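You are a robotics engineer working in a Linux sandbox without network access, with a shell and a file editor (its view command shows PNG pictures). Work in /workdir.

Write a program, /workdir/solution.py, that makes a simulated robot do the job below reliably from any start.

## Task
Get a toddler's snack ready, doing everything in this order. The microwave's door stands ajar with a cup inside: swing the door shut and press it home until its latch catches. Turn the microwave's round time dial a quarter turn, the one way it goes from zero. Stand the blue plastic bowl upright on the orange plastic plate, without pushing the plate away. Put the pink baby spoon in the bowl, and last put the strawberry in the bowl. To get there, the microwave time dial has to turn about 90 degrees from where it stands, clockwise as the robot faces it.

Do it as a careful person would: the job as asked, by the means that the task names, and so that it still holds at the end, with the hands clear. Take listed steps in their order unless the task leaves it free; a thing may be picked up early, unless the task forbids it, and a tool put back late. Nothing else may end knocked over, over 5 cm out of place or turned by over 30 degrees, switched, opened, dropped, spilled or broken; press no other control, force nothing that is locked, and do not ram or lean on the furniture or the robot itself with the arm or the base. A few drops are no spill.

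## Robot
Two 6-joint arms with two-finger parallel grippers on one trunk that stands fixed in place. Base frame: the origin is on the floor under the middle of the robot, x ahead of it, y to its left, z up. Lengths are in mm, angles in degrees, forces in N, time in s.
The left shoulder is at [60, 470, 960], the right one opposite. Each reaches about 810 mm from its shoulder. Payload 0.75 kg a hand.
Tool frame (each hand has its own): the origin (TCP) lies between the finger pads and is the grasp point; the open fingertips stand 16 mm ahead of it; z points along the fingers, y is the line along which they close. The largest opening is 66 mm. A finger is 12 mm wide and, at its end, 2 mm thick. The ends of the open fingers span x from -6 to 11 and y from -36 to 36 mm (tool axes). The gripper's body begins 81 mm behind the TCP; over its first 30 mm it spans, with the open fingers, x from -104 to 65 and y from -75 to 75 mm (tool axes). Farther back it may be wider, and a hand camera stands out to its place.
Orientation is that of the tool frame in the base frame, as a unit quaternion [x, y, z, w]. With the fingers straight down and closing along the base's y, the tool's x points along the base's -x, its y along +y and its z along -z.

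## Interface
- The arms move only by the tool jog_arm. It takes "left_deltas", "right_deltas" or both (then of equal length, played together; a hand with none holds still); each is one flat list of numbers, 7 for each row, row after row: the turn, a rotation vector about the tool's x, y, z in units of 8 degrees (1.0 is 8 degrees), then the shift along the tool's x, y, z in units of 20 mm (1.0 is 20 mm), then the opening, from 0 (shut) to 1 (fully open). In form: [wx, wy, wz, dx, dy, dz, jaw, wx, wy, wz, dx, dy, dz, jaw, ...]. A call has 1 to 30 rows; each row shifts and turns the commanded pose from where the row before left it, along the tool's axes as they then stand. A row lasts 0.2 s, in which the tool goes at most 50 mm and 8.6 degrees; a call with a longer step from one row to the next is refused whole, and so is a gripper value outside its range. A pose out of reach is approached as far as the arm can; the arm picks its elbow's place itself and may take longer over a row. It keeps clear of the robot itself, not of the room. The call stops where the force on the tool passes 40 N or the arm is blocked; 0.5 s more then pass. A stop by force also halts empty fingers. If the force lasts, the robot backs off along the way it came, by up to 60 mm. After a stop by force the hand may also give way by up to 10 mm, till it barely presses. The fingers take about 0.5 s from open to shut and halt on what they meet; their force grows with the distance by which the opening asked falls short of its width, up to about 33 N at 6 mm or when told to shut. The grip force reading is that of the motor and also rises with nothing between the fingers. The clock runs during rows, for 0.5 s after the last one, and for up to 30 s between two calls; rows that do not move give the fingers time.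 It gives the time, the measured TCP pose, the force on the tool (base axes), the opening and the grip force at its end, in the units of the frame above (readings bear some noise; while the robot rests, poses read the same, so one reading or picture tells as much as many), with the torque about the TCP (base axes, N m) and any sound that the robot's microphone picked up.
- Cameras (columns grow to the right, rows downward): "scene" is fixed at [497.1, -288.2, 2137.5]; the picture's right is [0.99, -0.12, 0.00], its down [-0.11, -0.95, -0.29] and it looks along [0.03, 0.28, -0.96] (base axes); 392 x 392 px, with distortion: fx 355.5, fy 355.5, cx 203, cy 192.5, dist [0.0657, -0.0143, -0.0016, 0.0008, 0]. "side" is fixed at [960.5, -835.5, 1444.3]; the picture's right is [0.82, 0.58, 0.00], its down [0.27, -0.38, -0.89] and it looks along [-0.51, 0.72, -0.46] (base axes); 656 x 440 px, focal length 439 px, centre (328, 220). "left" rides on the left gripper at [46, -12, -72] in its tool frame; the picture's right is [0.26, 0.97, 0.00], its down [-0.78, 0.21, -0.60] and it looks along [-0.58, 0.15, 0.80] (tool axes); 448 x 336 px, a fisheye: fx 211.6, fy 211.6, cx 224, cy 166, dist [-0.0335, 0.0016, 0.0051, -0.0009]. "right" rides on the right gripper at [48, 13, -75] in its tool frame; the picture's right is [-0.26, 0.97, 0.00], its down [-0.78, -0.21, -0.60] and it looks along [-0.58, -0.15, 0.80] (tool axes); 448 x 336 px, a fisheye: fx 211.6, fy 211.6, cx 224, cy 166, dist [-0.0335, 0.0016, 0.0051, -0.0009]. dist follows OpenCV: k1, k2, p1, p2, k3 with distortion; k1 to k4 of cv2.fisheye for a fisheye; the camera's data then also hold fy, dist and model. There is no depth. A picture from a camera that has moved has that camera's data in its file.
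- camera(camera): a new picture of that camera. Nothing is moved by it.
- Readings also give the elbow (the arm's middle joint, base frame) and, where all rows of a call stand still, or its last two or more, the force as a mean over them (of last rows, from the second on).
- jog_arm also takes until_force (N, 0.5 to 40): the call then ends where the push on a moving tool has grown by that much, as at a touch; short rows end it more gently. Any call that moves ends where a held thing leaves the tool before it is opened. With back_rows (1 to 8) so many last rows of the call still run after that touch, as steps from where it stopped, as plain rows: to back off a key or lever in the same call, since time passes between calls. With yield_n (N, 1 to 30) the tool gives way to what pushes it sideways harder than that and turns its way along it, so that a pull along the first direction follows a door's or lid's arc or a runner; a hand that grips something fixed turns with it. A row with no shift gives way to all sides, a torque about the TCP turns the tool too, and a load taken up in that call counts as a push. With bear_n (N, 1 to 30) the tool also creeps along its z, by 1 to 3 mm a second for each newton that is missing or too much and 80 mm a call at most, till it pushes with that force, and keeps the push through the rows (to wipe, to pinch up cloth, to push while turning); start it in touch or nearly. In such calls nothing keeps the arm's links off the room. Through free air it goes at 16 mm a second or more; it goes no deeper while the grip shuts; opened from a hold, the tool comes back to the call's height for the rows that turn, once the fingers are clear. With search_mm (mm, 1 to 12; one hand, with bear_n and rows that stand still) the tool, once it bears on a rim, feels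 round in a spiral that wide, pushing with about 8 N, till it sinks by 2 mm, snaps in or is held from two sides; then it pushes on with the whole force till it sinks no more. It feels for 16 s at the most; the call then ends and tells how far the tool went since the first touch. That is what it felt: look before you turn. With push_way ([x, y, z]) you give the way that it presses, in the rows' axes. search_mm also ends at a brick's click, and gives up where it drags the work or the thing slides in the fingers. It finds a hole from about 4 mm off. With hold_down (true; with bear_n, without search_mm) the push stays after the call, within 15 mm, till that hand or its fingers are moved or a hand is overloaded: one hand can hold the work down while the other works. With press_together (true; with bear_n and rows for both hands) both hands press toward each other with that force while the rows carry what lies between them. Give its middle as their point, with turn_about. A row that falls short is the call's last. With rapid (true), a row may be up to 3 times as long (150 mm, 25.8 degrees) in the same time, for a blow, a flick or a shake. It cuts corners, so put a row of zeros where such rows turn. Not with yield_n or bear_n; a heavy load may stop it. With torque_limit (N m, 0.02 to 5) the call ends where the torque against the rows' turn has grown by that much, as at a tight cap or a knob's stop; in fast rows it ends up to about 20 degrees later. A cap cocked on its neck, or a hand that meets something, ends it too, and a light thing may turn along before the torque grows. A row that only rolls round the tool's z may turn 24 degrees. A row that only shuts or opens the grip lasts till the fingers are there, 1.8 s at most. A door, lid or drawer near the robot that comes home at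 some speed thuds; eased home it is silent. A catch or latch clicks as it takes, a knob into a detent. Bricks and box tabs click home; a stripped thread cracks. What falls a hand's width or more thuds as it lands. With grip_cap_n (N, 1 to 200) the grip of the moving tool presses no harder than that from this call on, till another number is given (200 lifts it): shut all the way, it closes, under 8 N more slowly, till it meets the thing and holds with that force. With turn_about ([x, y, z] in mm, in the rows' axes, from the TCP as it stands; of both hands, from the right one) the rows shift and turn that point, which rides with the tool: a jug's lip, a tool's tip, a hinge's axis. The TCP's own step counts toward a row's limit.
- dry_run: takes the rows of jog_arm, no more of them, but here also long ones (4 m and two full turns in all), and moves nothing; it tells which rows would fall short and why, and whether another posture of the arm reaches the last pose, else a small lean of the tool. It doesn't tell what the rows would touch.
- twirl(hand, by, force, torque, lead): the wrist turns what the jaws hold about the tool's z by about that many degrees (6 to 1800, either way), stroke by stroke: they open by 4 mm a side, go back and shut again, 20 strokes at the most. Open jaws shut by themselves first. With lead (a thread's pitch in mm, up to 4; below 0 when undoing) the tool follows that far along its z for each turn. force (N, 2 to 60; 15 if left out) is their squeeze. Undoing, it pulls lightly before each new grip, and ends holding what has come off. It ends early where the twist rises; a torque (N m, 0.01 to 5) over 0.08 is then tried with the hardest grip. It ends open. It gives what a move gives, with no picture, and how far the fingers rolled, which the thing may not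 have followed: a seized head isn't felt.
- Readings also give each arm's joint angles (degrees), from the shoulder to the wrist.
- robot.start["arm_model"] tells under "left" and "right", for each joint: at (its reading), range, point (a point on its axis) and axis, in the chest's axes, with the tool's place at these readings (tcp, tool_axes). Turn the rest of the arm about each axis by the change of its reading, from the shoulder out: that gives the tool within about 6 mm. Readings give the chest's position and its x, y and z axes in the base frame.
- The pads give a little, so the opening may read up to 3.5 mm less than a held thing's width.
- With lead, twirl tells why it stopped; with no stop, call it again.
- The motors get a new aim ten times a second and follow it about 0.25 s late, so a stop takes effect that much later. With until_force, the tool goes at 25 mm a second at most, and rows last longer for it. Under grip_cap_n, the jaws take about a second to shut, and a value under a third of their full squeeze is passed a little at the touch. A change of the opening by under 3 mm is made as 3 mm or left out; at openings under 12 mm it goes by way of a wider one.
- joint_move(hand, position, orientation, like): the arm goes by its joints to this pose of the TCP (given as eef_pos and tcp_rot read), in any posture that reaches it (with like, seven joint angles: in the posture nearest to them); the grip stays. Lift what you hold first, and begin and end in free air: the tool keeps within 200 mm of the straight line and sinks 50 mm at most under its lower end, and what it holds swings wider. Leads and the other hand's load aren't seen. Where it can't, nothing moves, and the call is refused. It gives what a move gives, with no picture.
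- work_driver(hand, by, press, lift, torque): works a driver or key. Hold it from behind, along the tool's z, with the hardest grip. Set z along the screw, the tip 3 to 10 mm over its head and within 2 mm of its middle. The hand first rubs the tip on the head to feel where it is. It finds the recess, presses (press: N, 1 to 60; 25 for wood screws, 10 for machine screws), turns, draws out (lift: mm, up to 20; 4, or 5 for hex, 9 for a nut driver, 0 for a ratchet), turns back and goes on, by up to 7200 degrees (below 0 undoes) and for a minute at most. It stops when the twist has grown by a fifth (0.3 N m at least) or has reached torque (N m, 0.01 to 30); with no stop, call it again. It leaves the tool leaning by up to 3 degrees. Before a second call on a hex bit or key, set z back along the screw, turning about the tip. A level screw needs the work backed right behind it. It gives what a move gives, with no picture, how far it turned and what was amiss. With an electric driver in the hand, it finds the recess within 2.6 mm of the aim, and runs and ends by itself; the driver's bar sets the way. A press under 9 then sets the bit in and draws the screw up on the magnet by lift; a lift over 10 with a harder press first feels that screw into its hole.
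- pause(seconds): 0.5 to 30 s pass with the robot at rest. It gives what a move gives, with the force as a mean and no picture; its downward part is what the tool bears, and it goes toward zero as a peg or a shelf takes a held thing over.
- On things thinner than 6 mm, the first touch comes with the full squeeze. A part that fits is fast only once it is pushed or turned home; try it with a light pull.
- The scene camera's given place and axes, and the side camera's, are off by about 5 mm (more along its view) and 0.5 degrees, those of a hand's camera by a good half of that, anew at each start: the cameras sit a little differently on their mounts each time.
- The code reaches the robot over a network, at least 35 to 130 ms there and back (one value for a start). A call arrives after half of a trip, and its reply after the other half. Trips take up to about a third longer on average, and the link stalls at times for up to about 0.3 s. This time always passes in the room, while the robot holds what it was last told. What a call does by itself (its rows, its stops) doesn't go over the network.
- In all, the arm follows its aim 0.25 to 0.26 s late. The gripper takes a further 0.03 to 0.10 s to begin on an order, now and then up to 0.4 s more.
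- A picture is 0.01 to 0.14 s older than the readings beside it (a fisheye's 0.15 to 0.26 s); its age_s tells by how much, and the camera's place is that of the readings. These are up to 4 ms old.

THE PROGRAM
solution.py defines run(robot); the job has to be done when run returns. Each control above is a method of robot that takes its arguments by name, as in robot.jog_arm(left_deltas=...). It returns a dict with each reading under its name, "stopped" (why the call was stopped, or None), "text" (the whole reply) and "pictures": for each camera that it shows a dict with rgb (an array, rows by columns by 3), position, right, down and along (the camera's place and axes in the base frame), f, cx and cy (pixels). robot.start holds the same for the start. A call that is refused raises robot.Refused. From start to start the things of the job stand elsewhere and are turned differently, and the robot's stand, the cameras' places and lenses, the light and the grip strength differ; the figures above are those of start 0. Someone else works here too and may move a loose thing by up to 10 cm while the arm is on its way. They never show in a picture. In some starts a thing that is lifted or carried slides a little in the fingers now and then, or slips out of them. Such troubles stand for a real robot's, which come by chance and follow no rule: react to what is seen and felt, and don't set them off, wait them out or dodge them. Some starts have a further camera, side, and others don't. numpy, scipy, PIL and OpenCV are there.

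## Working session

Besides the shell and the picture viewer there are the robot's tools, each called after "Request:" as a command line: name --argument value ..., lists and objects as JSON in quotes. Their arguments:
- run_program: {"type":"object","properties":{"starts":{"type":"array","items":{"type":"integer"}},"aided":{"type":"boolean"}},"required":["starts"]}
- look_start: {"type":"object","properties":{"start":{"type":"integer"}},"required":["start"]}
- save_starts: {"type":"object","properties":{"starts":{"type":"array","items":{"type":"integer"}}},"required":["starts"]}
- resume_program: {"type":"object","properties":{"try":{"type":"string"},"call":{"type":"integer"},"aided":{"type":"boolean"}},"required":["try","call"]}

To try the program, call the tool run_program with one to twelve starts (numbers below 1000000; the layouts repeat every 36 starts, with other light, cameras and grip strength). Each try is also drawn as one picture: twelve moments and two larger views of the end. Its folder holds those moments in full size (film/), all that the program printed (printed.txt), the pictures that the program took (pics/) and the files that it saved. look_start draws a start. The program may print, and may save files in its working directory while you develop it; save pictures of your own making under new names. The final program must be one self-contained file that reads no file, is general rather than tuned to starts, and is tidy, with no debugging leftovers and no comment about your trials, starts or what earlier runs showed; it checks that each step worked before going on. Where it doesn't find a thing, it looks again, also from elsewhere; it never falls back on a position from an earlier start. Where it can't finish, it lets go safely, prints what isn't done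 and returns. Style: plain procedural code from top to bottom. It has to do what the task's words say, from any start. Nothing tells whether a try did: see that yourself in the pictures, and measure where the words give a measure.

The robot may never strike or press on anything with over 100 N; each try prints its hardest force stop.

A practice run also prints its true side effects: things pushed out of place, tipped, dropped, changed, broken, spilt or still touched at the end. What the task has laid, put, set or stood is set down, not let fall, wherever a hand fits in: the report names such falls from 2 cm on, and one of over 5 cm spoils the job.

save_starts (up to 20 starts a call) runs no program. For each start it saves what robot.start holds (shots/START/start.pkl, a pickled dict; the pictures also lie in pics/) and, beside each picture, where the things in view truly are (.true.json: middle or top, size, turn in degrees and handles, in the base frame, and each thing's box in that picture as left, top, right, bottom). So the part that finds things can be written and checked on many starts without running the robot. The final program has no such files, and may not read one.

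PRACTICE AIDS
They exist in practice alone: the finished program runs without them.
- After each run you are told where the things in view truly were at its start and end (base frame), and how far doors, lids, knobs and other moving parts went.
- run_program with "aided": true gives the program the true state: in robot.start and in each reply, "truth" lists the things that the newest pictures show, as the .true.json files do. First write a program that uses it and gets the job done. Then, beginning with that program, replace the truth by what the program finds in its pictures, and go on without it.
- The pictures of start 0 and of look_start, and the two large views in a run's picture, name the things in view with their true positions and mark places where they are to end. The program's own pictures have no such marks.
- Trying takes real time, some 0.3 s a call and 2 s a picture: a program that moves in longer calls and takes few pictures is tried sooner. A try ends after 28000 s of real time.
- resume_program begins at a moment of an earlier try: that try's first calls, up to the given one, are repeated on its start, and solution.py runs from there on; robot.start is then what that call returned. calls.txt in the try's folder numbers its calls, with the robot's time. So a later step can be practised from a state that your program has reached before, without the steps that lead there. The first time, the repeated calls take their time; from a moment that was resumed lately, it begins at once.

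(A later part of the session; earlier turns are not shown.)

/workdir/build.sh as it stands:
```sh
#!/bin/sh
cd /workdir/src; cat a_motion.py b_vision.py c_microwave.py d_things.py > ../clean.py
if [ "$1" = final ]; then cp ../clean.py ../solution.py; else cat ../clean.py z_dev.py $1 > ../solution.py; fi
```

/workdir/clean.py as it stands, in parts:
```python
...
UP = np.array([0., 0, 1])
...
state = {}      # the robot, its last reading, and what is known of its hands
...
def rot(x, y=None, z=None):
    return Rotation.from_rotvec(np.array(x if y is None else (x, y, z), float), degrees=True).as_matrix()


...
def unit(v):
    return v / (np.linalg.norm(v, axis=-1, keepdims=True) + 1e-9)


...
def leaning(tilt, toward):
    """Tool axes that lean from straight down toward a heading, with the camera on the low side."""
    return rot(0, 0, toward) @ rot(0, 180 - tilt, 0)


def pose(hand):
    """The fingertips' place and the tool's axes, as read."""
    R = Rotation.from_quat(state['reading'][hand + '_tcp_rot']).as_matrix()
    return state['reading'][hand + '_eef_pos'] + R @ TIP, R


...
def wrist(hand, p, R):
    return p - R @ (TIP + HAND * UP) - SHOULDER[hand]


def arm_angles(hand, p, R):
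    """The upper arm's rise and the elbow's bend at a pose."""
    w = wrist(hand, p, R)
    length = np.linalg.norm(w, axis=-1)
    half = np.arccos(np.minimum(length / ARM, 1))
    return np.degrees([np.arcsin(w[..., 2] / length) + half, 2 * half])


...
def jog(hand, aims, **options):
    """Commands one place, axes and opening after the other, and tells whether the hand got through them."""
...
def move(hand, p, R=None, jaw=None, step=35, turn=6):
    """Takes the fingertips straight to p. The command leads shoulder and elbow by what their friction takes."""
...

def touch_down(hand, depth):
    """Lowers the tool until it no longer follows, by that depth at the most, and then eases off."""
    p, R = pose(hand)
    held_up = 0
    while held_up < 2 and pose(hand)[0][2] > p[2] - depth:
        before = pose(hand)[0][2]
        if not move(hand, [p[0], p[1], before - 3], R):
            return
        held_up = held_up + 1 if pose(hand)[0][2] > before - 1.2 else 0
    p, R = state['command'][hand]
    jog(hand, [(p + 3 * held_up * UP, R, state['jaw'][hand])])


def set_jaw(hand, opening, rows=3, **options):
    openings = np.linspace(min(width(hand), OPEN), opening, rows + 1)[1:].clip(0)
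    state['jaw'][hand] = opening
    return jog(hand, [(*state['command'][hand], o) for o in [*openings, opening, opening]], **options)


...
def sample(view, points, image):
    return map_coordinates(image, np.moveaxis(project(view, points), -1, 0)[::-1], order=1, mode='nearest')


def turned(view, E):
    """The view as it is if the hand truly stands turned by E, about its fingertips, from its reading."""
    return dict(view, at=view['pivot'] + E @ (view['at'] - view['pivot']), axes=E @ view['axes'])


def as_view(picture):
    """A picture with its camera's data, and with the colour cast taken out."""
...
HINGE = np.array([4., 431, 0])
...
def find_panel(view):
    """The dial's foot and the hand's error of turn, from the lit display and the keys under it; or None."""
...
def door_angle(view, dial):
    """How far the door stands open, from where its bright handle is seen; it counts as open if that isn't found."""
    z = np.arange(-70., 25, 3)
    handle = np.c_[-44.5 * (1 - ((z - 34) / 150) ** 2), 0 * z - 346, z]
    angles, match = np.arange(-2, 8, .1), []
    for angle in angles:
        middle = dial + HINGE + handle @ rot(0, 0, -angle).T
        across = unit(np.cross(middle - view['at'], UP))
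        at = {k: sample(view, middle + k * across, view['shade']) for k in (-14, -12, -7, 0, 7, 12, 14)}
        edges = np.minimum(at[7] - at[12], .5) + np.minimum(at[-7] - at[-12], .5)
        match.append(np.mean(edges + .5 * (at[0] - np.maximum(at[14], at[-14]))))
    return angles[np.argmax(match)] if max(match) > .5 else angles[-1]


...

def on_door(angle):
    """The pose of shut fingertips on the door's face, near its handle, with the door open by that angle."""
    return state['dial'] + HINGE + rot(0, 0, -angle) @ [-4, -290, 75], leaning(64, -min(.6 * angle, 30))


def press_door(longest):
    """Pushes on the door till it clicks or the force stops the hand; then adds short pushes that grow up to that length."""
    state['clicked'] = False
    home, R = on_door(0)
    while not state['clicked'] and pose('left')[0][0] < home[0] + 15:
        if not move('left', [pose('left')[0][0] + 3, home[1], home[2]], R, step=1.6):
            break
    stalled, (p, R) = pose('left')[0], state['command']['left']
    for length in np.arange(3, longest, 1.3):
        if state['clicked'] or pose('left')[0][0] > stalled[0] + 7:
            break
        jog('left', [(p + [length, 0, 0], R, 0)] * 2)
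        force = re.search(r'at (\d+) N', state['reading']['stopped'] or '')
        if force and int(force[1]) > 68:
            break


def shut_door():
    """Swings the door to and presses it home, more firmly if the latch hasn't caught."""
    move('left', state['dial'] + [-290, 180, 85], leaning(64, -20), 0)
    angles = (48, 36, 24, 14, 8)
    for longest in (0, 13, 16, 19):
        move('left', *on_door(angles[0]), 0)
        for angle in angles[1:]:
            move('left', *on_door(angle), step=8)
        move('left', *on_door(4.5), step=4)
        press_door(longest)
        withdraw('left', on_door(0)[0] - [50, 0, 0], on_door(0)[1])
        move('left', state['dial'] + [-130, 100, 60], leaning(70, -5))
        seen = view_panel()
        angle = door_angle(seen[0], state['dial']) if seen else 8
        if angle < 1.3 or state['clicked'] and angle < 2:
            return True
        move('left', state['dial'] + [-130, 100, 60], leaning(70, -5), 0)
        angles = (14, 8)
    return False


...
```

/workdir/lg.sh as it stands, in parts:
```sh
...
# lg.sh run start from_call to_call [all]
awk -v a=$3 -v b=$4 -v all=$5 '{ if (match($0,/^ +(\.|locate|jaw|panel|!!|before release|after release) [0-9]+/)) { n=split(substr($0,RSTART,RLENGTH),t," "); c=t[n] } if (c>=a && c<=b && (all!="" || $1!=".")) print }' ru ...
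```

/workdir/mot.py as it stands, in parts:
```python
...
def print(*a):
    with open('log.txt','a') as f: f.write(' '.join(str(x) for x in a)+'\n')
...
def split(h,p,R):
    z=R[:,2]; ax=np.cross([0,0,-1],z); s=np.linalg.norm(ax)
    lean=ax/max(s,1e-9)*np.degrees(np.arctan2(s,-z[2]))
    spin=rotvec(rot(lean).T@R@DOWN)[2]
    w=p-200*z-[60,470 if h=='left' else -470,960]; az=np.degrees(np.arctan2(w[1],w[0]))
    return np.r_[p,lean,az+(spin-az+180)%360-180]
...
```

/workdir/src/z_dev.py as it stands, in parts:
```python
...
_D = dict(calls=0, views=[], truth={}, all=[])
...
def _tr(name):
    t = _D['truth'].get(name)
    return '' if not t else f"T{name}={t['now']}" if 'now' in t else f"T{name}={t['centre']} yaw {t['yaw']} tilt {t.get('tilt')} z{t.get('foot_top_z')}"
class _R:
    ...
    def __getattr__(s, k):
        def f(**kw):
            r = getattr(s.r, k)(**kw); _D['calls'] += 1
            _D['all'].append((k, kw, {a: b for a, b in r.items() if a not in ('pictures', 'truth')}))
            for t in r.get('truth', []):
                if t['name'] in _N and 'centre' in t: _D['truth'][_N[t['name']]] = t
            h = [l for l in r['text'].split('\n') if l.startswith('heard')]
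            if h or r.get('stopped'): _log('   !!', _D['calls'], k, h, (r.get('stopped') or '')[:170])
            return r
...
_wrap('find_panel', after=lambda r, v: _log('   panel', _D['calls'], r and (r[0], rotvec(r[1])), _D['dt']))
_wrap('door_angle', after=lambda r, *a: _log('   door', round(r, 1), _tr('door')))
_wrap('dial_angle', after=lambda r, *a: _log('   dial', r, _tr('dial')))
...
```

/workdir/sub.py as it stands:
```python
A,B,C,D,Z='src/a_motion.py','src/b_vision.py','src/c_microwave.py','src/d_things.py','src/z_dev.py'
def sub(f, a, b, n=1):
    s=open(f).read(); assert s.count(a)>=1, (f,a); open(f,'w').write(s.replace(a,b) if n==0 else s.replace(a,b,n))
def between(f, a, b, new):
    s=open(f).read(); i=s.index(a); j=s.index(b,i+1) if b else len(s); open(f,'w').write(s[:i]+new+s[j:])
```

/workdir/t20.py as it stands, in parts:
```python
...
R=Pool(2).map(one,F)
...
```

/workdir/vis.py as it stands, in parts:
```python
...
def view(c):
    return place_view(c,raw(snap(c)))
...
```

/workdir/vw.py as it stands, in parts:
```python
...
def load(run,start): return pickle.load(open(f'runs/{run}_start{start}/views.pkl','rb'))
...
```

```bash
cd /workdir; cat t20.py; grep -h "^   door" runs/*/log.txt | head -80; cat > /tmp/t.py <<'E'
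import sys; sys.path.insert(0,'/workdir')
from clean import *
np.set_printoptions(precision=0,suppress=True)
def joints(hand,p,R):
    p=p[None];R=R[None]
    w = wrist(hand, p, R)
    rise, bend = arm_angles(hand, p, R)
    ahead, slope = unit(w * [1, 1, 0]), np.radians(rise - bend)[:, None]
    forearm, left = np.cos(slope) * ahead + np.sin(slope) * UP, np.cross(UP, ahead)
    along, beside, under = [np.einsum('ni,nij->jn', axis, R) for axis in (forearm, left, np.cross(left, forearm))]
    roll, pitch, spin = np.degrees([np.arctan2(beside[2], under[2]), np.arccos(along[2].clip(-1, 1)), np.arctan2(along[1], -along[0])])
    return f'{np.linalg.norm(w):.0f}/p{pitch[0]:.0f}/r{roll[0]:.0f}'
for d in [(748,250),(748,150),(698,50),(698,100),(698,150),(698,200),(698,300)]:
    dial=np.array([*d,1033.])
    print(d)
    for z in (75,40,15):
        print('  z',z,[joints('left',dial+HINGE+[-4,-290,z],leaning(t,h)) for t,h in ((64,0),(64,-10),(64,-20),(70,0),(70,-10),(70,-20),(76,0),(76,-10))])
E
python3 /tmp/t.py
```

```text
import json,glob,numpy as np,cv2,re,sys,os
from multiprocessing import Pool
from clean import *
np.set_printoptions(suppress=True,linewidth=200)
def one(f):
    j=json.load(open(f[:-3]+'json')); j['rgb']=cv2.imread(f)[...,::-1]
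    v=as_view(j); r=find_panel(v); return f[5:].replace('/pics',''),v['at'].round(),r and (r[0].round(),rotvec(r[1]).round(1))
F=[]
for d in sorted(glob.glob('runs/*')):
    if os.path.exists(d+'/log.txt'):
        calls=[int(x) for x in re.findall(r'panel (\d+)',open(d+'/log.txt').read())]
        if sys.argv[1:] and d[5:8] not in sys.argv[1:]: continue
        F+=sorted(glob.glob(d+'/pics/*_left.png'))[1:1+len(calls)]
R=Pool(2).map(one,F)
print(len(R),'none:',sum(r[2] is None for r in R))
for r in R:
    if r[2] is None or 'start1/' in r[0]: print(*r)
   door 3.0 Tdoor=2.6
   door -0.6 Tdoor=0.0
   door -0.5 Tdoor=0.0
   door 2.1 Tdoor=2.6
   door -0.6 Tdoor=0.0
   door -0.6 Tdoor=0.0
   door -0.4 Tdoor=0.0
   door -0.4 Tdoor=0.0
   door -0.4 Tdoor=0.0
   door 2.0 Tdoor=2.6
   door -0.6 Tdoor=0.0
   door 2.2 Tdoor=2.6
   door -0.8 Tdoor=0.0
   door -0.6 Tdoor=0.0
   door -0.5 Tdoor=0.0
   door 2.2 Tdoor=2.6
   door -0.5 Tdoor=0.0
   door -0.4 Tdoor=0.0
   door 2.1 Tdoor=2.6
   door -0.5 Tdoor=0.0
   door -0.5 Tdoor=0.0
   door -0.5 Tdoor=0.0
   door 2.2 Tdoor=2.6
   door -0.6 Tdoor=0.0
   door -0.4 Tdoor=0.0
   door -0.5 Tdoor=0.0
   door 2.4 Tdoor=2.6
   door -0.5 Tdoor=0.0
   door 2.2 Tdoor=2.6
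   door -0.7 Tdoor=0.0
   door -0.4 Tdoor=0.0
   door -0.3 Tdoor=0.0
   door -0.4 Tdoor=0.0
   door 2.0 Tdoor=2.6
   door -0.4 Tdoor=0.0
   door -0.6 Tdoor=0.0
   door 2.2 Tdoor=2.6
   door -0.4 Tdoor=0.0
   door 2.6 Tdoor=2.6
   door -0.6 Tdoor=0.0
   door 7.9 Tdoor=0.0
   door -0.3 Tdoor=0.0
   door -0.5 Tdoor=0.0
   door -0.5 Tdoor=0.0
(748, 250)
  z 75 ['559/p31/r16', '558/p30/r-9', '564/p35/r-30', '542/p20/r26', '541/p18/r-15', '547/p26/r-43', '527/p12/r51', '526/p9/r-34']
  z 40 ['545/p24/r20', '543/p23/r-11', '550/p30/r-35', '528/p15/r36', '527/p13/r-22', '534/p22/r-53', '514/p9/r81', '513/p5/r-76']
  z 15 ['535/p20/r24', '534/p19/r-13', '541/p26/r-40', '520/p12/r48', '519/p9/r-31', '525/p20/r-63', '507/p9/r106', '505/p6/r-121']
(748, 150)
  z 75 ['582/p40/r29', '575/p33/r10', '575/p34/r-12', '565/p30/r41', '558/p22/r16', '558/p22/r-19', '551/p23/r60', '543/p12/r33']
  z 40 ['568/p33/r34', '561/p27/r13', '561/p27/r-15', '552/p25/r49', '545/p16/r23', '545/p16/r-26', '539/p21/r74', '531/p7/r59']
  z 15 ['559/p30/r38', '552/p22/r15', '552/p23/r-18', '544/p23/r57', '536/p12/r30', '537/p13/r-34', '532/p20/r85', '523/p6/r92']
(698, 50)
  z 75 ['581/p46/r41', '568/p36/r29', '561/p30/r9', '565/p39/r54', '551/p27/r42', '544/p19/r15', '551/p34/r69', '536/p21/r64']
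  z 40 ['567/p41/r46', '553/p30/r35', '547/p24/r11', '552/p35/r61', '538/p23/r52', '531/p13/r22', '539/p33/r78', '524/p19/r80']
  z 15 ['558/p38/r51', '544/p27/r40', '538/p19/r14', '544/p34/r66', '529/p20/r61', '522/p9/r31', '532/p32/r84', '517/p19/r92']
(698, 100)
  z 75 ['558/p39/r40', '548/p30/r25', '544/p27/r-1', '542/p33/r54', '531/p21/r38', '527/p16/r-1', '528/p29/r73', '516/p15/r66']
  z 40 ['544/p35/r46', '533/p25/r30', '529/p20/r-1', '528/p29/r63', '517/p17/r51', '513/p10/r-2', '515/p27/r84', '503/p14/r89']
  z 15 ['535/p32/r51', '524/p21/r36', '520/p16/r-1', '520/p28/r70', '508/p15/r64', '504/p5/r-4', '508/p27/r92', '495/p14/r106']
(698, 150)
  z 75 ['540/p34/r37', '532/p26/r16', '532/p26/r-13', '523/p26/r53', '515/p16/r29', '514/p15/r-23', '508/p23/r76', '499/p9/r65']
  z 40 ['525/p29/r44', '517/p20/r21', '516/p19/r-17', '509/p23/r64', '500/p11/r43', '500/p10/r-36', '495/p22/r90', '486/p8/r105']
  z 15 ['515/p26/r50', '507/p16/r27', '507/p15/r-21', '500/p22/r74', '491/p9/r62', '491/p7/r-56', '487/p22/r100', '478/p10/r128']
(698, 200)
  z 75 ['525/p29/r31', '521/p24/r5', '523/p26/r-25', '508/p21/r49', '503/p13/r9', '506/p18/r-41', '493/p17/r78', '487/p3/r42']
  z 40 ['510/p23/r39', '505/p17/r6', '508/p21/r-32', '493/p17/r63', '488/p7/r16', '491/p14/r-58', '479/p16/r98', '474/p4/r151']
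  z 15 ['500/p20/r46', '495/p13/r8', '498/p17/r-39', '484/p16/r76', '479/p3/r38', '482/p12/r-75', '471/p17/r112', '465/p8/r165']
(698, 300)
  z 75 ['510/p22/r9', '512/p25/r-23', '521/p33/r-43', '492/p12/r17', '494/p16/r-40', '504/p27/r-60', '476/p4/r72', '478/p11/r-81']
  z 40 ['494/p16/r12', '496/p19/r-30', '505/p29/r-51', '477/p7/r33', '479/p12/r-60', '489/p25/r-71', '462/p6/r142', '465/p11/r-112']
  z 15 ['484/p12/r16', '486/p15/r-38', '495/p26/r-57', '468/p4/r70', '470/p10/r-80', '480/p24/r-80', '454/p10/r157', '456/p14/r-128']
```

```bash
cd /workdir; grep -h "pressed" runs/01[0-2]*/log.txt | awk '{print}' | sed 's/  */ /g' | cut -c1-110 | head -50; ls runs/012_start92/pics | head; grep -n -B2 "   door" runs/012_start92/log.txt | cut -c1-160
```

```text
 pressed False False [-13.9 -0.5 -0.6] Tdoor=2.0
 pressed True True [-8.8 0.3 -1.4] Tdoor=0.0
 pressed False False [-13.3 -2.1 -0.4] Tdoor=2.1
 pressed True True [ -7.7 -2.7 -12.8] Tdoor=0.0
 pressed False True [-7.2 -7.1 -1.8] Tdoor=0.0
 pressed False True [-5.9 5. -1.1] Tdoor=0.0
 pressed False False [-14.2 1.3 -0.9] Tdoor=1.8
 pressed True True [-8.7 2.2 -3.1] Tdoor=0.0
 pressed False True [-4.6 2.1 1.5] Tdoor=0.0
 pressed 0 [0. 0.2 0. ] False [-15.6 -1.4 -0.2] Tdoor=2.2
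 pressed 13 [0. 1.1 0.2] True [-8.1 -1.3 -2.1] Tdoor=0.0
 pressed 0 [-0.1 -0.2 -0.3] True [-8.2 -1. 0.6] Tdoor=0.0
 pressed 0 [-0.4 -0.7 -0.7] True [-12.2 -6.6 2. ] Tdoor=0.0
 pressed 0 [ 0.1 0.6 -0.1] False [-11.2 -0.1 -0.8] Tdoor=1.8
 pressed 13 [-0.4 0.4 0.6] True [-2.4 0.9 3.5] Tdoor=0.0
 pressed 0 [ 0. -0.4 0.4] True [-3. 5.3 0.2] Tdoor=0.0
 pressed 0 [-0. -0. 0.3] True [-7.5 1.9 0.4] Tdoor=0.0
 pressed 0 [-0.1 0.4 0.2] False [-15.6 -0.4 0.2] Tdoor=2.1
 pressed 13 [0.4 1.1 0.1] True [-8.7 -0.4 -1.3] Tdoor=0.0
 pressed 0 [0. 0.5 0. ] False [-13.5 -3.8 -0.2] Tdoor=2.0
 pressed 13 [0.1 1.5 0.1] True [-9.2 -4.4 0.1] Tdoor=0.0
 pressed 0 [ 0. -0.1 0.4] True [-8.4 4. -0.4] Tdoor=0.0
 pressed 0 [0.3 0.2 0. ] True [-8.5 0.4 -1. ] Tdoor=0.0
 pressed 0 [ 0.2 -0. -0. ] True [-8.8 -0.3 -2.2] Tdoor=0.0
 pressed 0 [ 0.2 0.4 -0.1] False [-16.3 -0.4 -0.1] Tdoor=1.9
 pressed 13 [0.2 0.8 0.4] True [-14.1 2. -1.4] Tdoor=0.0
 pressed 0 [ 0. 0.1 -0.5] True [-8.6 -4.2 -3.2] Tdoor=0.0
 pressed 0 [0.1 0.7 0.2] False [-13.8 3.2 -0.9] Tdoor=2.1
 pressed 13 [ 0.4 1.5 -0.2] True [-7. -1. -2.2] Tdoor=0.0
 pressed 0 [ 0.2 -0.2 -0.3] False [-18.8 -0.3 1.7] Tdoor=2.6
 pressed 13 [0.3 1.3 0.2] True [-1.3 -2.3 -4. ] Tdoor=0.0
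 pressed 0 [ 0.1 -0. 0.3] True [-8.7 1.9 1. ] Tdoor=0.0
 pressed 13 [-0.3 2. 0.7] False [-7.4 -1.7 2.6] Tdoor=-0.0
 pressed 0 [-0. -0.4 -0.2] True [-5.3 -1.1 0.5] Tdoor=0.0
 pressed 0 [ 0.1 -0. 0.6] True [-4.9 3.8 -2.4] Tdoor=0.0
000_left.json
000_left.png
000_right.json
000_right.png
000_scene.json
000_scene.png
000_side.json
000_side.png
004_left.json
004_left.png
24-   jaw 22 66 w 65.8 grip 0.0
25-   panel 23 (array([ 715.3,   63.3, 1031.6]), array([ 0. , -0. , -2.5])) 2.0
26:   door 7.9 Tdoor=0.0
--
49-   jaw 45 66 w 66.0 grip 0.0
50-   panel 46 (array([ 715.4,   62.4, 1032.5]), array([ 0.4,  0.3, -2.3])) 1.8
51:   door -0.3 Tdoor=0.0
```

```bash
cd /workdir; cat > t25.py <<'E'
import json,glob,numpy as np,cv2,re,sys,os,pickle
from multiprocessing import Pool
from clean import *
np.set_printoptions(suppress=True,linewidth=200,precision=2)
def curve(view,dial):
    z = np.arange(-70., 25, 3)
    handle = np.c_[-44.5 * (1 - ((z - 34) / 150) ** 2), 0 * z - 346, z]
    angles, match = np.arange(-2, 8, .1), []
    for angle in angles:
        middle = dial + HINGE + handle @ rot(0, 0, -angle).T
        across = unit(np.cross(middle - view['at'], UP))
        at = {k: sample(view, middle + k * across, view['shade']) for k in (-14, -12, -7, 0, 7, 12, 14)}
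        edges = np.minimum(at[7] - at[12], .5) + np.minimum(at[-7] - at[-12], .5)
        match.append(np.mean(edges + .5 * (at[0] - np.maximum(at[14], at[-14]))))
    match=np.array(match); i=match.argmax()
    return round(angles[i],1), round(match[i],2), round(match[abs(angles-angles[i])>2].max(),2)
def one(a):
    f,t=a
    j=json.load(open(f[:-3]+'json')); j['rgb']=cv2.imread(f)[...,::-1]
    v=as_view(j); r=find_panel(v)
    return f[5:].replace('/pics',''), t, r and curve(turned(v,r[1]),r[0])
F=[]
for d in sorted(glob.glob('runs/*')):
    if os.path.exists(d+'/log.txt') and d[5:8]>='009':
        L=open(d+'/log.txt').read().split('\n'); pics=sorted(glob.glob(d+'/pics/*_left.png'))[1:]; n=-1
        for l in L:
            if l.startswith('   panel'): n+=1
            if l.startswith('   door'): F.append((pics[n],l.split()[-1]))
for r in Pool(2).map(one,F): print(*r)
E
python3 t25.py
```

```text
009_start0/022_left.png Tdoor=2.6 (np.float64(2.1), np.float32(1.56), np.float32(0.3))
009_start0/044_left.png Tdoor=0.0 (np.float64(-0.6), np.float32(1.51), np.float32(0.46))
009_start24/024_left.png Tdoor=0.0 (np.float64(-0.6), np.float32(1.17), np.float32(0.57))
009_start26/025_left.png Tdoor=0.0 (np.float64(-0.4), np.float32(1.43), np.float32(0.59))
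009_start29/023_left.png Tdoor=0.0 (np.float64(-0.4), np.float32(1.0), np.float32(0.31))
009_start6/027_left.png Tdoor=0.0 (np.float64(-0.4), np.float32(1.41), np.float32(0.14))
010_start0/026_left.png Tdoor=2.6 (np.float64(2.0), np.float32(1.55), np.float32(0.32))
010_start0/052_left.png Tdoor=0.0 (np.float64(-0.6), np.float32(1.5), np.float32(0.48))
010_start1/029_left.png Tdoor=2.6 (np.float64(2.2), np.float32(1.06), np.float32(0.37))
010_start1/056_left.png Tdoor=0.0 (np.float64(-0.8), np.float32(0.94), np.float32(0.37))
010_start24/028_left.png Tdoor=0.0 (np.float64(-0.6), np.float32(1.19), np.float32(0.57))
010_start26/028_left.png Tdoor=0.0 (np.float64(-0.5), np.float32(1.45), np.float32(0.66))
010_start29/026_left.png Tdoor=2.6 (np.float64(2.2), np.float32(1.45), np.float32(0.06))
010_start29/047_left.png Tdoor=0.0 (np.float64(-0.5), np.float32(0.95), np.float32(0.35))
010_start6/029_left.png Tdoor=0.0 (np.float64(-0.4), np.float32(1.27), np.float32(0.26))
011_start36/025_left.png Tdoor=2.6 (np.float64(2.1), np.float32(1.44), np.float32(0.29))
011_start36/052_left.png Tdoor=0.0 (np.float64(-0.5), np.float32(1.27), np.float32(0.31))
011_start37/030_left.png Tdoor=0.0 (np.float64(-0.5), np.float32(1.13), np.float32(0.52))
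011_start40/025_left.png Tdoor=0.0 (np.float64(-0.5), np.float32(0.87), np.float32(0.43))
011_start45/027_left.png Tdoor=2.6 (np.float64(2.2), np.float32(1.45), np.float32(0.2))
011_start45/054_left.png Tdoor=0.0 (np.float64(-0.6), np.float32(1.45), np.float32(0.33))
011_start47/029_left.png Tdoor=0.0 (np.float64(-0.4), np.float32(1.42), np.float32(0.45))
011_start58/027_left.png Tdoor=0.0 (np.float64(-0.5), np.float32(1.5), np.float32(0.41))
012_start101/025_left.png Tdoor=2.6 (np.float64(2.4), np.float32(1.24), np.float32(0.01))
012_start101/050_left.png Tdoor=0.0 (np.float64(-0.5), np.float32(1.27), np.float32(0.43))
012_start102/029_left.png Tdoor=2.6 (np.float64(2.2), np.float32(1.34), np.float32(0.12))
012_start102/059_left.png Tdoor=0.0 (np.float64(-0.7), np.float32(1.31), np.float32(0.29))
012_start104/028_left.png Tdoor=0.0 (np.float64(-0.4), np.float32(1.38), np.float32(0.2))
012_start105/028_left.png Tdoor=0.0 (np.float64(-0.3), np.float32(1.44), np.float32(0.07))
012_start106/027_left.png Tdoor=0.0 (np.float64(-0.4), np.float32(1.26), np.float32(0.36))
012_start74/024_left.png Tdoor=2.6 (np.float64(2.0), np.float32(1.3), np.float32(0.41))
012_start74/044_left.png Tdoor=0.0 (np.float64(-0.4), np.float32(1.33), np.float32(0.63))
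012_start84/029_left.png Tdoor=0.0 (np.float64(-0.6), np.float32(1.43), np.float32(0.78))
012_start85/025_left.png Tdoor=2.6 (np.float64(2.2), np.float32(1.5), np.float32(0.08))
012_start85/049_left.png Tdoor=0.0 (np.float64(-0.4), np.float32(1.2), np.float32(0.26))
012_start91/11931_left.png Tdoor=2.6 (np.float64(2.6), np.float32(1.35), np.float32(0.66))
012_start91/11954_left.png Tdoor=0.0 (np.float64(-0.6), np.float32(0.63), np.float32(0.44))
012_start92/029_left.png Tdoor=0.0 (np.float64(-0.2), np.float32(0.48), np.float32(0.3))
012_start92/058_left.png Tdoor=0.0 (np.float64(-0.3), np.float32(0.68), np.float32(0.31))
012_start93/029_left.png Tdoor=0.0 (np.float64(-0.5), np.float32(1.37), np.float32(0.46))
012_start97/028_left.png Tdoor=0.0 (np.float64(-0.5), np.float32(1.39), np.float32(0.15))
```

```bash
cd /workdir; cat > /tmp/ed.py <<'E'
from sub import *
between(A,"def touch_down","def set_jaw",'''def touch_down(hand, depth):
    """Lowers the tool until it no longer follows, by that depth at the most, and then eases off."""
    p, R = pose(hand)
    held_up = 0
    for _ in range(depth):
        before = pose(hand)[0][2]
        if held_up == 2 or before < p[2] - depth:
            break
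        if not move(hand, [p[0], p[1], before - 3], R):
            return
        held_up = held_up + 1 if pose(hand)[0][2] > before - 1.2 else 0
    p, R = state['command'][hand]
    jog(hand, [(p + 3 * held_up * UP, R, state['jaw'][hand])])


''')
between(C,"def on_door","    stalled, (p, R)",'''def on_door(angle):
    """The pose of shut fingertips on the door's face, near its handle, with the door open by that angle.

    Where the shut door is far from the shoulder, they press lower and more slanted, so that the elbow stays bent."""
    hinge = state['dial'] + HINGE
    for ease in np.linspace(0, 1, 11):
        if np.linalg.norm(wrist('left', hinge + [-4, -290, 75 - 60 * ease], leaning(64, -16 * ease))) < 550:
            break
    ease *= np.clip((40 - angle) / 30, 0, 1)
    return hinge + rot(0, 0, -angle) @ [-4, -290, 75 - 60 * ease], leaning(64, -np.clip(.6 * angle, 16 * ease, 30))


def press_door(longest):
    """Pushes on the door till it clicks or the force stops the hand; then adds short pushes that grow up to that length."""
    state['clicked'] = False
    home, R = on_door(0)
    for _ in range(25):
        x = pose('left')[0][0]
        if state['clicked'] or x > home[0] + 15 or not move('left', [x + 3, home[1], home[2]], R, step=1.6):
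            break
''')
sub(C,'''        angle = door_angle(seen[0], state['dial']) if seen else 8
        if angle < 1.3 or state['clicked'] and angle < 2:
            return True
''','''        angle = seen and door_angle(seen[0], state['dial'])
        shut = state['clicked'] if angle is None else angle < (2 if state['clicked'] else 1.3)
        if shut:
            return True
''')
sub(B,'''from where its bright handle is seen; it counts as open if that isn't found."""''','''from where its bright handle is seen; or None."""''')
sub(B,"if max(match) > .5 else angles[-1]","if max(match) > .45 else None")
sub(Z,"round(r, 1), _tr('door')","r and round(r, 1), _tr('door')")
sub(Z,"            r = getattr(s.r, k)(**kw); _D['calls'] += 1\n","            if _D['calls'] > 1500: raise RuntimeError('too many calls')\n            r = getattr(s.r, k)(**kw); _D['calls'] += 1\n")
E
PYTHONPATH=. python3 /tmp/ed.py; grep -n "while" src/*.py; grep -h "press_door" runs/012_*/log.txt | awk '{print FILENAME}' | wc -l; for d in runs/012_*; do echo $d $(grep -c press_door $d/log.txt) $(grep "^# served" $d/log.txt | tail -1); done; ./build.sh; cat runs/012_start92/printed.txt | head -30
```

```text
11883
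runs/012_start101 8 # served 3 off 15 shift [ -0.1 -3.3 -17.2] counter 909 call 312 t 423.1
runs/012_start102 13 # served 3 off 17 shift [ 6.3 -7.5 4.5] counter 912 call 268 t 360.7
runs/012_start104 5 # served 3 off 17 shift [ 9.5 -3.4 -18.6] counter 908 call 247 t 330.8
runs/012_start105 5 # served 3 off 3 shift [ 12.2 -26.5 -11.2] counter 914 call 300 t 407.1
runs/012_start106 5 # served 3 off 5 shift [ 0.8 5.1 -3.9] counter 911 call 290 t 373.2
runs/012_start74 6 # served 3 off 13 shift [ 5.6 5.7 -7.3] counter 904 call 354 t 482.3
runs/012_start84 5 # served 3 off 11 shift [-13.5 10.9 -7. ] counter 922 call 242 t 324.7
runs/012_start85 9 # served 3 off 18 shift [ 15.2 -0.8 -13.1] counter 911 call 212 t 272.0
runs/012_start91 11804
runs/012_start92 11 # served 3 off 12 shift [10.7 2. 13.5] counter 920 call 240 t 325.5
runs/012_start93 6 # served 3 off 13 shift [ 6.3 -2.2 -7.2] counter 912 call 193 t 252.6
runs/012_start97 6 # served 3 off 9 shift [22.2 3.5 6.2] counter 915 call 290 t 356.4
The snack is ready.
```

Request:
run_program --starts '[51,55,56,48,66,73]' --aided true

```text
start 51: the program ran to its end; ended at 318 s after 234 calls; force stops 0; side effects: none; picture: runs/013_start51/film.png
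truly, at the start (base frame, mm): microwave door middle [618.0, 306.0, 1067.0], turned to 30.0 degrees (shut 0.0, open 88.0); microwave time dial middle [698.0, 49.0, 1033.0], turned to 0.0 degrees (shut 0.0, open 240.0); plastic bowl middle [529.0, -432.0, 938.0], turned -141.0 degrees; plastic plate middle [596.0, -145.0, 926.0], turned 174.0 degrees; baby spoon middle [501.0, -606.0, 919.0], turned 166.0 degrees; plastic bowl top [529.0, -432.0, 920.0], turned -141.0 degrees; strawberry middle [540.0, 30.0, 931.0], turned -90.0 degrees; corner cupboard middle door middle [497.0, 729.0, 1112.0], turned to 0.0 degrees (shut 0.0, open 100.0)
truly, at the end (base frame, mm): microwave door middle [717.0, 284.0, 1067.0], turned to 0.0 degrees (shut 0.0, open 88.0); microwave time dial middle [698.0, 49.0, 1033.0], turned to 95.1 degrees (shut 0.0, open 240.0); plastic bowl middle [595.0, -147.0, 944.0], turned -127.0 degrees; plastic plate middle [596.0, -145.0, 926.0], turned 174.0 degrees; baby spoon middle [624.0, -133.0, 959.0], turned 115.0 degrees; plastic bowl top [595.0, -147.0, 926.0], turned -127.0 degrees; strawberry middle [572.0, -165.0, 943.0], turned -81.0 degrees; corner cupboard middle door middle [497.0, 729.0, 1112.0], turned to 0.0 degrees (shut 0.0, open 100.0)
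truly, parts that move: microwave door turns from 0 (shut) to 88 (open) degrees: 30 at the start, 0 to 30 on the way, 0 at the end; microwave time dial turns from 0 (shut) to 240 (open) degrees: 0 at the start, 0 to 97.6 on the way, 95.1 at the end; corner cupboard middle door turns from 0 (shut) to 100 (open) degrees: 0 at the start, 0 to 0 on the way, 0 at the end; microwave 1 minute key slides from 0 (shut) to 2 (open) mm: -0 at the start, -0 to -0 on the way, -0 at the end; microwave 4 minute key slides from 0 (shut) to 2 (open) mm: -0 at the start, -0 to -0 on the way, -0 at the end; microwave 2 minute key slides from 0 (shut) to 2 (open) mm: -0 at the start, -0 to -0 on the way, -0 at the end; microwave 5 minute key slides from 0 (shut) to 2 (open) mm: -0 at the start, -0 to -0 on the way, -0 at the end; microwave 3 minute key slides from 0 (shut) to 2 (open) mm: -0 at the start, -0 to -0 on the way, -0 at the end
The snack is ready.

start 55: the program ran to its end; ended at 292 s after 207 calls; force stops 1, the hardest at 40 N; side effects: none; picture: runs/013_start55/film.png
truly, at the start (base frame, mm): microwave door middle [617.0, 306.0, 1067.0], turned to 30.0 degrees (shut 0.0, open 88.0); microwave time dial middle [698.0, 50.0, 1033.0], turned to 0.0 degrees (shut 0.0, open 240.0); plastic bowl middle [676.0, -357.0, 938.0], turned -177.0 degrees; plastic plate middle [546.0, -125.0, 926.0], turned 121.0 degrees; baby spoon middle [557.0, -559.0, 919.0], turned -22.0 degrees; plastic bowl top [676.0, -357.0, 920.0], turned -177.0 degrees; strawberry middle [540.0, 30.0, 931.0], turned -90.0 degrees; corner cupboard middle door middle [497.0, 729.0, 1112.0], turned to 0.0 degrees (shut 0.0, open 100.0)
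truly, at the end (base frame, mm): microwave door middle [717.0, 284.0, 1067.0], turned to 0.0 degrees (shut 0.0, open 88.0); microwave time dial middle [698.0, 50.0, 1033.0], turned to 90.2 degrees (shut 0.0, open 240.0); plastic bowl middle [548.0, -126.0, 944.0], turned -150.0 degrees; plastic plate middle [546.0, -125.0, 926.0], turned 121.0 degrees; baby spoon middle [577.0, -103.0, 960.0], turned 123.0 degrees; plastic bowl top [548.0, -126.0, 926.0], turned -150.0 degrees; strawberry middle [524.0, -142.0, 943.0], turned -54.0 degrees; corner cupboard middle door middle [497.0, 729.0, 1112.0], turned to 0.0 degrees (shut 0.0, open 100.0)
truly, parts that move: microwave door turns from 0 (shut) to 88 (open) degrees: 30 at the start, 0 to 30 on the way, 0 at the end; microwave time dial turns from 0 (shut) to 240 (open) degrees: 0 at the start, 0 to 90.2 on the way, 90.2 at the end; corner cupboard middle door turns from 0 (shut) to 100 (open) degrees: 0 at the start, 0 to 0 on the way, 0 at the end; microwave 1 minute key slides from 0 (shut) to 2 (open) mm: -0 at the start, -0 to -0 on the way, -0 at the end; microwave 4 minute key slides from 0 (shut) to 2 (open) mm: -0 at the start, -0 to -0 on the way, -0 at the end; microwave 2 minute key slides from 0 (shut) to 2 (open) mm: -0 at the start, -0 to -0 on the way, -0 at the end; microwave 5 minute key slides from 0 (shut) to 2 (open) mm: -0 at the start, -0 to -0 on the way, -0 at the end; microwave 3 minute key slides from 0 (shut) to 2 (open) mm: -0 at the start, -0 to -0 on the way, -0 at the end
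The snack is ready.

start 56: the program ran to its end; ended at 299 s after 221 calls; force stops 0; side effects: none; picture: runs/013_start56/film.png
truly, at the start (base frame, mm): microwave door middle [618.0, 306.0, 1067.0], turned to 30.0 degrees (shut 0.0, open 88.0); microwave time dial middle [698.0, 49.0, 1033.0], turned to 0.0 degrees (shut 0.0, open 240.0); plastic bowl middle [680.0, -414.0, 938.0], turned 82.0 degrees; plastic plate middle [591.0, -224.0, 926.0], turned 86.0 degrees; baby spoon middle [495.0, -400.0, 919.0], turned -137.0 degrees; plastic bowl top [680.0, -414.0, 920.0], turned 82.0 degrees; strawberry middle [540.0, 30.0, 931.0], turned -90.0 degrees; corner cupboard middle door middle [497.0, 729.0, 1112.0], turned to 0.0 degrees (shut 0.0, open 100.0)
truly, at the end (base frame, mm): microwave door middle [717.0, 284.0, 1067.0], turned to 0.0 degrees (shut 0.0, open 88.0); microwave time dial middle [698.0, 49.0, 1033.0], turned to 90.3 degrees (shut 0.0, open 240.0); plastic bowl middle [583.0, -225.0, 944.0], turned 111.0 degrees; plastic plate middle [591.0, -224.0, 926.0], turned 86.0 degrees; baby spoon middle [613.0, -210.0, 959.0], turned 128.0 degrees; plastic bowl top [583.0, -225.0, 926.0], turned 111.0 degrees; strawberry middle [562.0, -233.0, 944.0], turned -90.0 degrees; corner cupboard middle door middle [497.0, 729.0, 1112.0], turned to 0.0 degrees (shut 0.0, open 100.0)
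truly, parts that move: microwave door turns from 0 (shut) to 88 (open) degrees: 30 at the start, 0 to 30 on the way, 0 at the end; microwave time dial turns from 0 (shut) to 240 (open) degrees: 0 at the start, 0 to 90.3 on the way, 90.3 at the end; corner cupboard middle door turns from 0 (shut) to 100 (open) degrees: 0 at the start, 0 to 0 on the way, 0 at the end; microwave 1 minute key slides from 0 (shut) to 2 (open) mm: -0 at the start, -0 to -0 on the way, -0 at the end; microwave 4 minute key slides from 0 (shut) to 2 (open) mm: -0 at the start, -0 to -0 on the way, -0 at the end; microwave 2 minute key slides from 0 (shut) to 2 (open) mm: -0 at the start, -0 to -0 on the way, -0 at the end; microwave 5 minute key slides from 0 (shut) to 2 (open) mm: -0 at the start, -0 to -0 on the way, -0 at the end; microwave 3 minute key slides from 0 (shut) to 2 (open) mm: -0 at the start, -0 to -0 on the way, -0 at the end
The snack is ready.

start 48: the program ran to its end; ended at 341 s after 263 calls; force stops 2, the hardest at 40 N; side effects: none; picture: runs/013_start48/film.png
truly, at the start (base frame, mm): microwave door middle [618.0, 356.0, 1067.0], turned to 30.0 degrees (shut 0.0, open 88.0); microwave time dial middle [698.0, 99.0, 1033.0], turned to 0.0 degrees (shut 0.0, open 240.0); plastic bowl middle [556.0, -284.0, 938.0], turned -70.0 degrees; plastic plate middle [572.0, -81.0, 926.0], turned -76.0 degrees; baby spoon middle [627.0, -457.0, 919.0], turned 129.0 degrees; plastic bowl top [556.0, -284.0, 920.0], turned -70.0 degrees; strawberry middle [540.0, 80.0, 931.0], turned -90.0 degrees; corner cupboard middle door middle [497.0, 779.0, 1112.0], turned to 0.0 degrees (shut 0.0, open 100.0)
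truly, at the end (base frame, mm): microwave door middle [717.0, 334.0, 1067.0], turned to 0.0 degrees (shut 0.0, open 88.0); microwave time dial middle [698.0, 99.0, 1033.0], turned to 89.3 degrees (shut 0.0, open 240.0); plastic bowl middle [569.0, -90.0, 944.0], turned -41.0 degrees; plastic plate middle [572.0, -81.0, 926.0], turned -76.0 degrees; baby spoon middle [595.0, -65.0, 960.0], turned 122.0 degrees; plastic bowl top [569.0, -90.0, 926.0], turned -41.0 degrees; strawberry middle [558.0, -107.0, 943.0], turned -97.0 degrees; corner cupboard middle door middle [497.0, 779.0, 1112.0], turned to 0.0 degrees (shut 0.0, open 100.0)
truly, parts that move: microwave door turns from 0 (shut) to 88 (open) degrees: 30 at the start, 0 to 30 on the way, 0 at the end; microwave time dial turns from 0 (shut) to 240 (open) degrees: 0 at the start, 0 to 89.3 on the way, 89.3 at the end; corner cupboard middle door turns from 0 (shut) to 100 (open) degrees: 0 at the start, 0 to 0 on the way, 0 at the end; microwave 2 minute key slides from 0 (shut) to 2 (open) mm: -0 at the start, -0 to -0 on the way, -0 at the end; microwave 5 minute key slides from 0 (shut) to 2 (open) mm: -0 at the start, -0 to -0 on the way, -0 at the end; microwave 3 minute key slides from 0 (shut) to 2 (open) mm: -0 at the start, -0 to -0 on the way, -0 at the end; microwave 6 minute key slides from 0 (shut) to 2 (open) mm: -0 at the start, -0 to -0 on the way, -0 at the end; microwave stop key slides from 0 (shut) to 2 (open) mm: -0 at the start, -0 to -0 on the way, -0 at the end
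The snack is ready.

start 66: the program ran to its end; ended at 347 s after 264 calls; force stops 6, the hardest at 40 N; side effects: none; picture: runs/013_start66/film.png
truly, at the start (base frame, mm): microwave door middle [618.0, 356.0, 1067.0], turned to 30.0 degrees (shut 0.0, open 88.0); microwave time dial middle [698.0, 99.0, 1033.0], turned to 0.0 degrees (shut 0.0, open 240.0); plastic bowl middle [540.0, -266.0, 938.0], turned 90.0 degrees; plastic plate middle [594.0, -84.0, 926.0], turned -80.0 degrees; baby spoon middle [648.0, -381.0, 919.0], turned 71.0 degrees; plastic bowl top [540.0, -266.0, 920.0], turned 90.0 degrees; strawberry middle [540.0, 80.0, 931.0], turned -90.0 degrees; corner cupboard middle door middle [497.0, 779.0, 1112.0], turned to 0.0 degrees (shut 0.0, open 100.0)
truly, at the end (base frame, mm): microwave door middle [717.0, 334.0, 1067.0], turned to 0.0 degrees (shut 0.0, open 88.0); microwave time dial middle [698.0, 99.0, 1033.0], turned to 94.9 degrees (shut 0.0, open 240.0); plastic bowl middle [587.0, -91.0, 944.0], turned 124.0 degrees; plastic plate middle [594.0, -84.0, 926.0], turned -80.0 degrees; baby spoon middle [618.0, -74.0, 960.0], turned 120.0 degrees; plastic bowl top [587.0, -91.0, 926.0], turned 124.0 degrees; strawberry middle [562.0, -108.0, 944.0], turned -70.0 degrees; corner cupboard middle door middle [497.0, 779.0, 1112.0], turned to 0.0 degrees (shut 0.0, open 100.0)
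truly, parts that move: microwave door turns from 0 (shut) to 88 (open) degrees: 30 at the start, 0 to 30 on the way, 0 at the end; microwave time dial turns from 0 (shut) to 240 (open) degrees: 0 at the start, 0 to 95.3 on the way, 94.9 at the end; corner cupboard middle door turns from 0 (shut) to 100 (open) degrees: 0 at the start, 0 to 0 on the way, 0 at the end; microwave 3 minute key slides from 0 (shut) to 2 (open) mm: -0 at the start, -0 to -0 on the way, -0 at the end; microwave 6 minute key slides from 0 (shut) to 2 (open) mm: -0 at the start, -0 to -0 on the way, -0 at the end; microwave 1 minute key slides from 0 (shut) to 2 (open) mm: -0 at the start, -0 to -0 on the way, -0 at the end; microwave 2 minute key slides from 0 (shut) to 2 (open) mm: -0 at the start, -0 to -0 on the way, -0 at the end; microwave 4 minute key slides from 0 (shut) to 2 (open) mm: -0 at the start, -0 to -0 on the way, -0 at the end
The snack is ready.

start 73: the program ran to its end; ended at 264 s after 189 calls; force stops 0; side effects: none; picture: runs/013_start73/film.png
truly, at the start (base frame, mm): microwave door middle [668.0, 406.0, 1067.0], turned to 30.0 degrees (shut 0.0, open 88.0); microwave time dial middle [748.0, 149.0, 1033.0], turned to 0.0 degrees (shut 0.0, open 240.0); plastic bowl middle [711.0, -254.0, 938.0], turned 0.0 degrees; plastic plate middle [606.0, -62.0, 926.0], turned -2.0 degrees; baby spoon middle [590.0, -328.0, 919.0], turned 10.0 degrees; plastic bowl top [711.0, -254.0, 920.0], turned 0.0 degrees; strawberry middle [590.0, 130.0, 931.0], turned -90.0 degrees; corner cupboard middle door middle [547.0, 829.0, 1112.0], turned to 0.0 degrees (shut 0.0, open 100.0)
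truly, at the end (base frame, mm): microwave door middle [767.0, 384.0, 1067.0], turned to 0.0 degrees (shut 0.0, open 88.0); microwave time dial middle [748.0, 149.0, 1033.0], turned to 89.2 degrees (shut 0.0, open 240.0); plastic bowl middle [602.0, -48.0, 944.0], turned 22.0 degrees; plastic plate middle [607.0, -62.0, 926.0], turned -2.0 degrees; baby spoon middle [575.0, -62.0, 958.0], turned -66.0 degrees; plastic bowl top [602.0, -48.0, 926.0], turned 22.0 degrees; strawberry middle [586.0, -35.0, 942.0], turned -96.0 degrees; corner cupboard middle door middle [547.0, 829.0, 1112.0], turned to 0.0 degrees (shut 0.0, open 100.0)
truly, parts that move: microwave door turns from 0 (shut) to 88 (open) degrees: 30 at the start, 0 to 30 on the way, 0 at the end; microwave time dial turns from 0 (shut) to 240 (open) degrees: 0 at the start, 0 to 89.2 on the way, 89.2 at the end; corner cupboard middle door turns from 0 (shut) to 100 (open) degrees: 0 at the start, 0 to 0 on the way, 0 at the end; microwave 2 minute key slides from 0 (shut) to 2 (open) mm: -0 at the start, -0 to -0 on the way, -0 at the end; microwave 3 minute key slides from 0 (shut) to 2 (open) mm: -0 at the start, -0 to -0 on the way, -0 at the end; microwave 1 minute key slides from 0 (shut) to 2 (open) mm: -0 at the start, -0 to -0 on the way, -0 at the end; microwave 5 minute key slides from 0 (shut) to 2 (open) mm: -0 at the start, -0 to -0 on the way, -0 at the end; microwave 6 minute key slides from 0 (shut) to 2 (open) mm: -0 at the start, -0 to -0 on the way, -0 at the end
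The snack is ready.
```

```bash
cd /workdir; for s in 51 55 56 48 66 73; do echo == $s; grep -E "^   (dial|door|pressed|!!)|^#" runs/013_start$s/log.txt | sed -e 's/  */ /g; s/(the readings are from.*//; s/the force on the tool passed its limit//' | cut -c1-150; done
```

```text
== 51
 !! 17 jog_arm ['heard: click'] 
 pressed 0 [ 0.3 -0.2 -0.2] True [-7.4 0.5 -1.4] Tdoor=0.0
 door -0.6 Tdoor=0.0
# shut_door [] True call 22 t 41.1
 dial -3 Tdial=0.0
 !! 38 jog_arm [] stopped in row 25 (left hand): the held thing left the tool; the commanded pose is now the measured one
 dial 80 Tdial=82.2
 dial 93 Tdial=95.1
# turn_dial [] True call 77 t 125.2
# served 0 off 296 shift [0. 0. 0.] counter 909 call 79 t 133.0
# pick ['bowl'] True call 105 t 163.5
# served 1 off 3 shift [-0.2 1.4 3.1] counter 912 call 137 t 199.7
# pick ['spoon'] True call 159 t 226.2
# served 2 off 4 shift [-1.8 5. 6.7] counter 916 call 185 t 259.0
# pick ['strawberry'] True call 205 t 284.8
# served 3 off 3 shift [5.4 3.2 4.4] counter 914 call 234 t 317.8
== 55
 !! 20 jog_arm ['heard: click'] 
 pressed 0 [-0.1 -0.6 -0. ] True [-5. 2. 1.] Tdoor=0.0
 door -0.3 Tdoor=0.0
# shut_door [] True call 26 t 47.6
 dial -5 Tdial=0.0
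 !! 38 jog_arm [] stopped in row 2 (left hand):  at 40 N 
 dial 89 Tdial=90.2
# turn_dial [] True call 53 t 90.7
# served 0 off 264 shift [0. 0. 0.] counter 925 call 55 t 97.9
# pick ['bowl'] True call 82 t 131.3
# served 1 off 2 shift [ -0.7 8. -10.6] counter 914 call 112 t 168.3
# pick ['spoon'] True call 132 t 195.1
# served 2 off 2 shift [ 1.6 5.4 -12.3] counter 913 call 159 t 231.9
# pick ['strawberry'] True call 178 t 258.4
# served 3 off 2 shift [ -0.6 8.4 -12.5] counter 913 call 207 t 291.6
== 56
 !! 16 jog_arm ['heard: click'] 
 pressed 0 [ 0.2 -0.2 0. ] True [-10. 1. -1.8] Tdoor=0.0
 door -0.7 Tdoor=0.0
# shut_door [] True call 22 t 41.1
 dial -3 Tdial=0.0
 dial 68 Tdial=71.0
 dial 88 Tdial=90.3
# turn_dial [] True call 75 t 118.1
# served 0 off 211 shift [0. 0. 0.] counter 910 call 77 t 124.2
# pick ['bowl'] True call 93 t 144.6
# served 1 off 7 shift [-8.7 -3.9 3.7] counter 913 call 125 t 179.3
# pick ['spoon'] True call 146 t 207.2
# served 2 off 7 shift [-5.9 2.3 8.7] counter 918 call 173 t 241.2
# pick ['strawberry'] True call 192 t 266.1
# served 3 off 10 shift [-1.1 -7.9 10.5] counter 920 call 221 t 298.4
== 48
 !! 16 jog_arm ['heard: click'] 
 pressed 0 [-0.1 -0.4 -0.4] True [-9.1 -4.4 -0.4] Tdoor=0.0
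 door -0.5 Tdoor=0.0
# shut_door [] True call 21 t 37.9
 dial -3 Tdial=0.0
 !! 35 jog_arm [] stopped in row 6 (left hand):  at 40 N 
 dial 9 Tdial=10.6
 !! 60 jog_arm [] stopped in row 1 (left hand):  at 40 N 
 dial 87 Tdial=89.3
# turn_dial [] True call 74 t 111.5
# served 0 off 201 shift [0. 0. 0.] counter 929 call 76 t 118.2
# pick ['bowl'] True call 92 t 139.8
# served 1 off 6 shift [ 13.6 8. -14.2] counter 915 call 122 t 175.0
# pick ['spoon'] True call 146 t 202.7
# served 2 off 6 shift [ 14.2 -0.1 -11. ] counter 918 call 174 t 235.5
# pick ['strawberry'] True call 191 t 257.7
# served 2 off 7 shift [ 13.4 2.4 -15.6] counter 914 call 217 t 285.5
# pick ['strawberry'] True call 234 t 308.3
# served 3 off 9 shift [ 8.1 19.8 -6.4] counter 923 call 263 t 340.4
== 66
 !! 17 jog_arm [] stopped in row 3 (left hand):  at 40 N 
 pressed 0 [-0.1 0.2 -0.3] False [-14.5 -6.4 -0.7] Tdoor=1.9
 door 2.1 Tdoor=2.6
 !! 31 jog_arm [] stopped in row 3 (left hand):  at 40 N 
 !! 35 jog_arm [] stopped in row 2 (left hand):  at 40 N 
 !! 36 jog_arm [] stopped in row 2 (left hand):  at 40 N 
 !! 37 jog_arm [] stopped in row 2 (left hand):  at 40 N 
 !! 38 jog_arm ['heard: click'] stopped in row 2 (left hand):  at 40 N 
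 pressed 13 [ 0.1 0.8 -1.1] True [-10.7 -9.1 0.6] Tdoor=0.0
 door -0.4 Tdoor=0.0
# shut_door [] True call 43 t 69.3
 dial 0 Tdial=0.0
 dial 92 Tdial=94.9
# turn_dial [] True call 71 t 111.3
# served 0 off 192 shift [0. 0. 0.] counter 907 call 74 t 117.9
# pick ['bowl'] True call 97 t 146.2
# served 1 off 10 shift [-1.5 -8.6 4.8] counter 912 call 128 t 182.7
# pick ['spoon'] True call 147 t 205.2
# served 2 off 10 shift [-1.6 -3.4 6.8] counter 914 call 175 t 239.3
# pick ['strawberry'] True call 192 t 261.9
# served 2 off 10 shift [ 4. -4.8 6.4] counter 913 call 218 t 290.4
# pick ['strawberry'] True call 235 t 313.2
# served 3 off 11 shift [ 3.7 -5.6 6.2] counter 913 call 264 t 346.1
== 73
 !! 16 jog_arm ['heard: click'] 
 pressed 0 [-0.2 -0. -0.2] True [-11.3 -5.4 -1.1] Tdoor=0.0
 door -0.7 Tdoor=0.0
# shut_door [] True call 21 t 40.5
 dial -4 Tdial=0.0
 dial 88 Tdial=89.2
# turn_dial [] True call 46 t 83.1
# served 0 off 219 shift [0. 0. 0.] counter 916 call 48 t 91.0
# pick ['bowl'] True call 65 t 112.1
# served 1 off 7 shift [ 7.7 -2.2 -4.5] counter 911 call 95 t 146.7
# pick ['spoon'] True call 116 t 173.9
# served 2 off 7 shift [ 6. 0.2 13.7] counter 929 call 141 t 205.3
# pick ['strawberry'] True call 162 t 232.7
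# served 3 off 16 shift [7.4 4.5 0.1] counter 916 call 189 t 263.4
```

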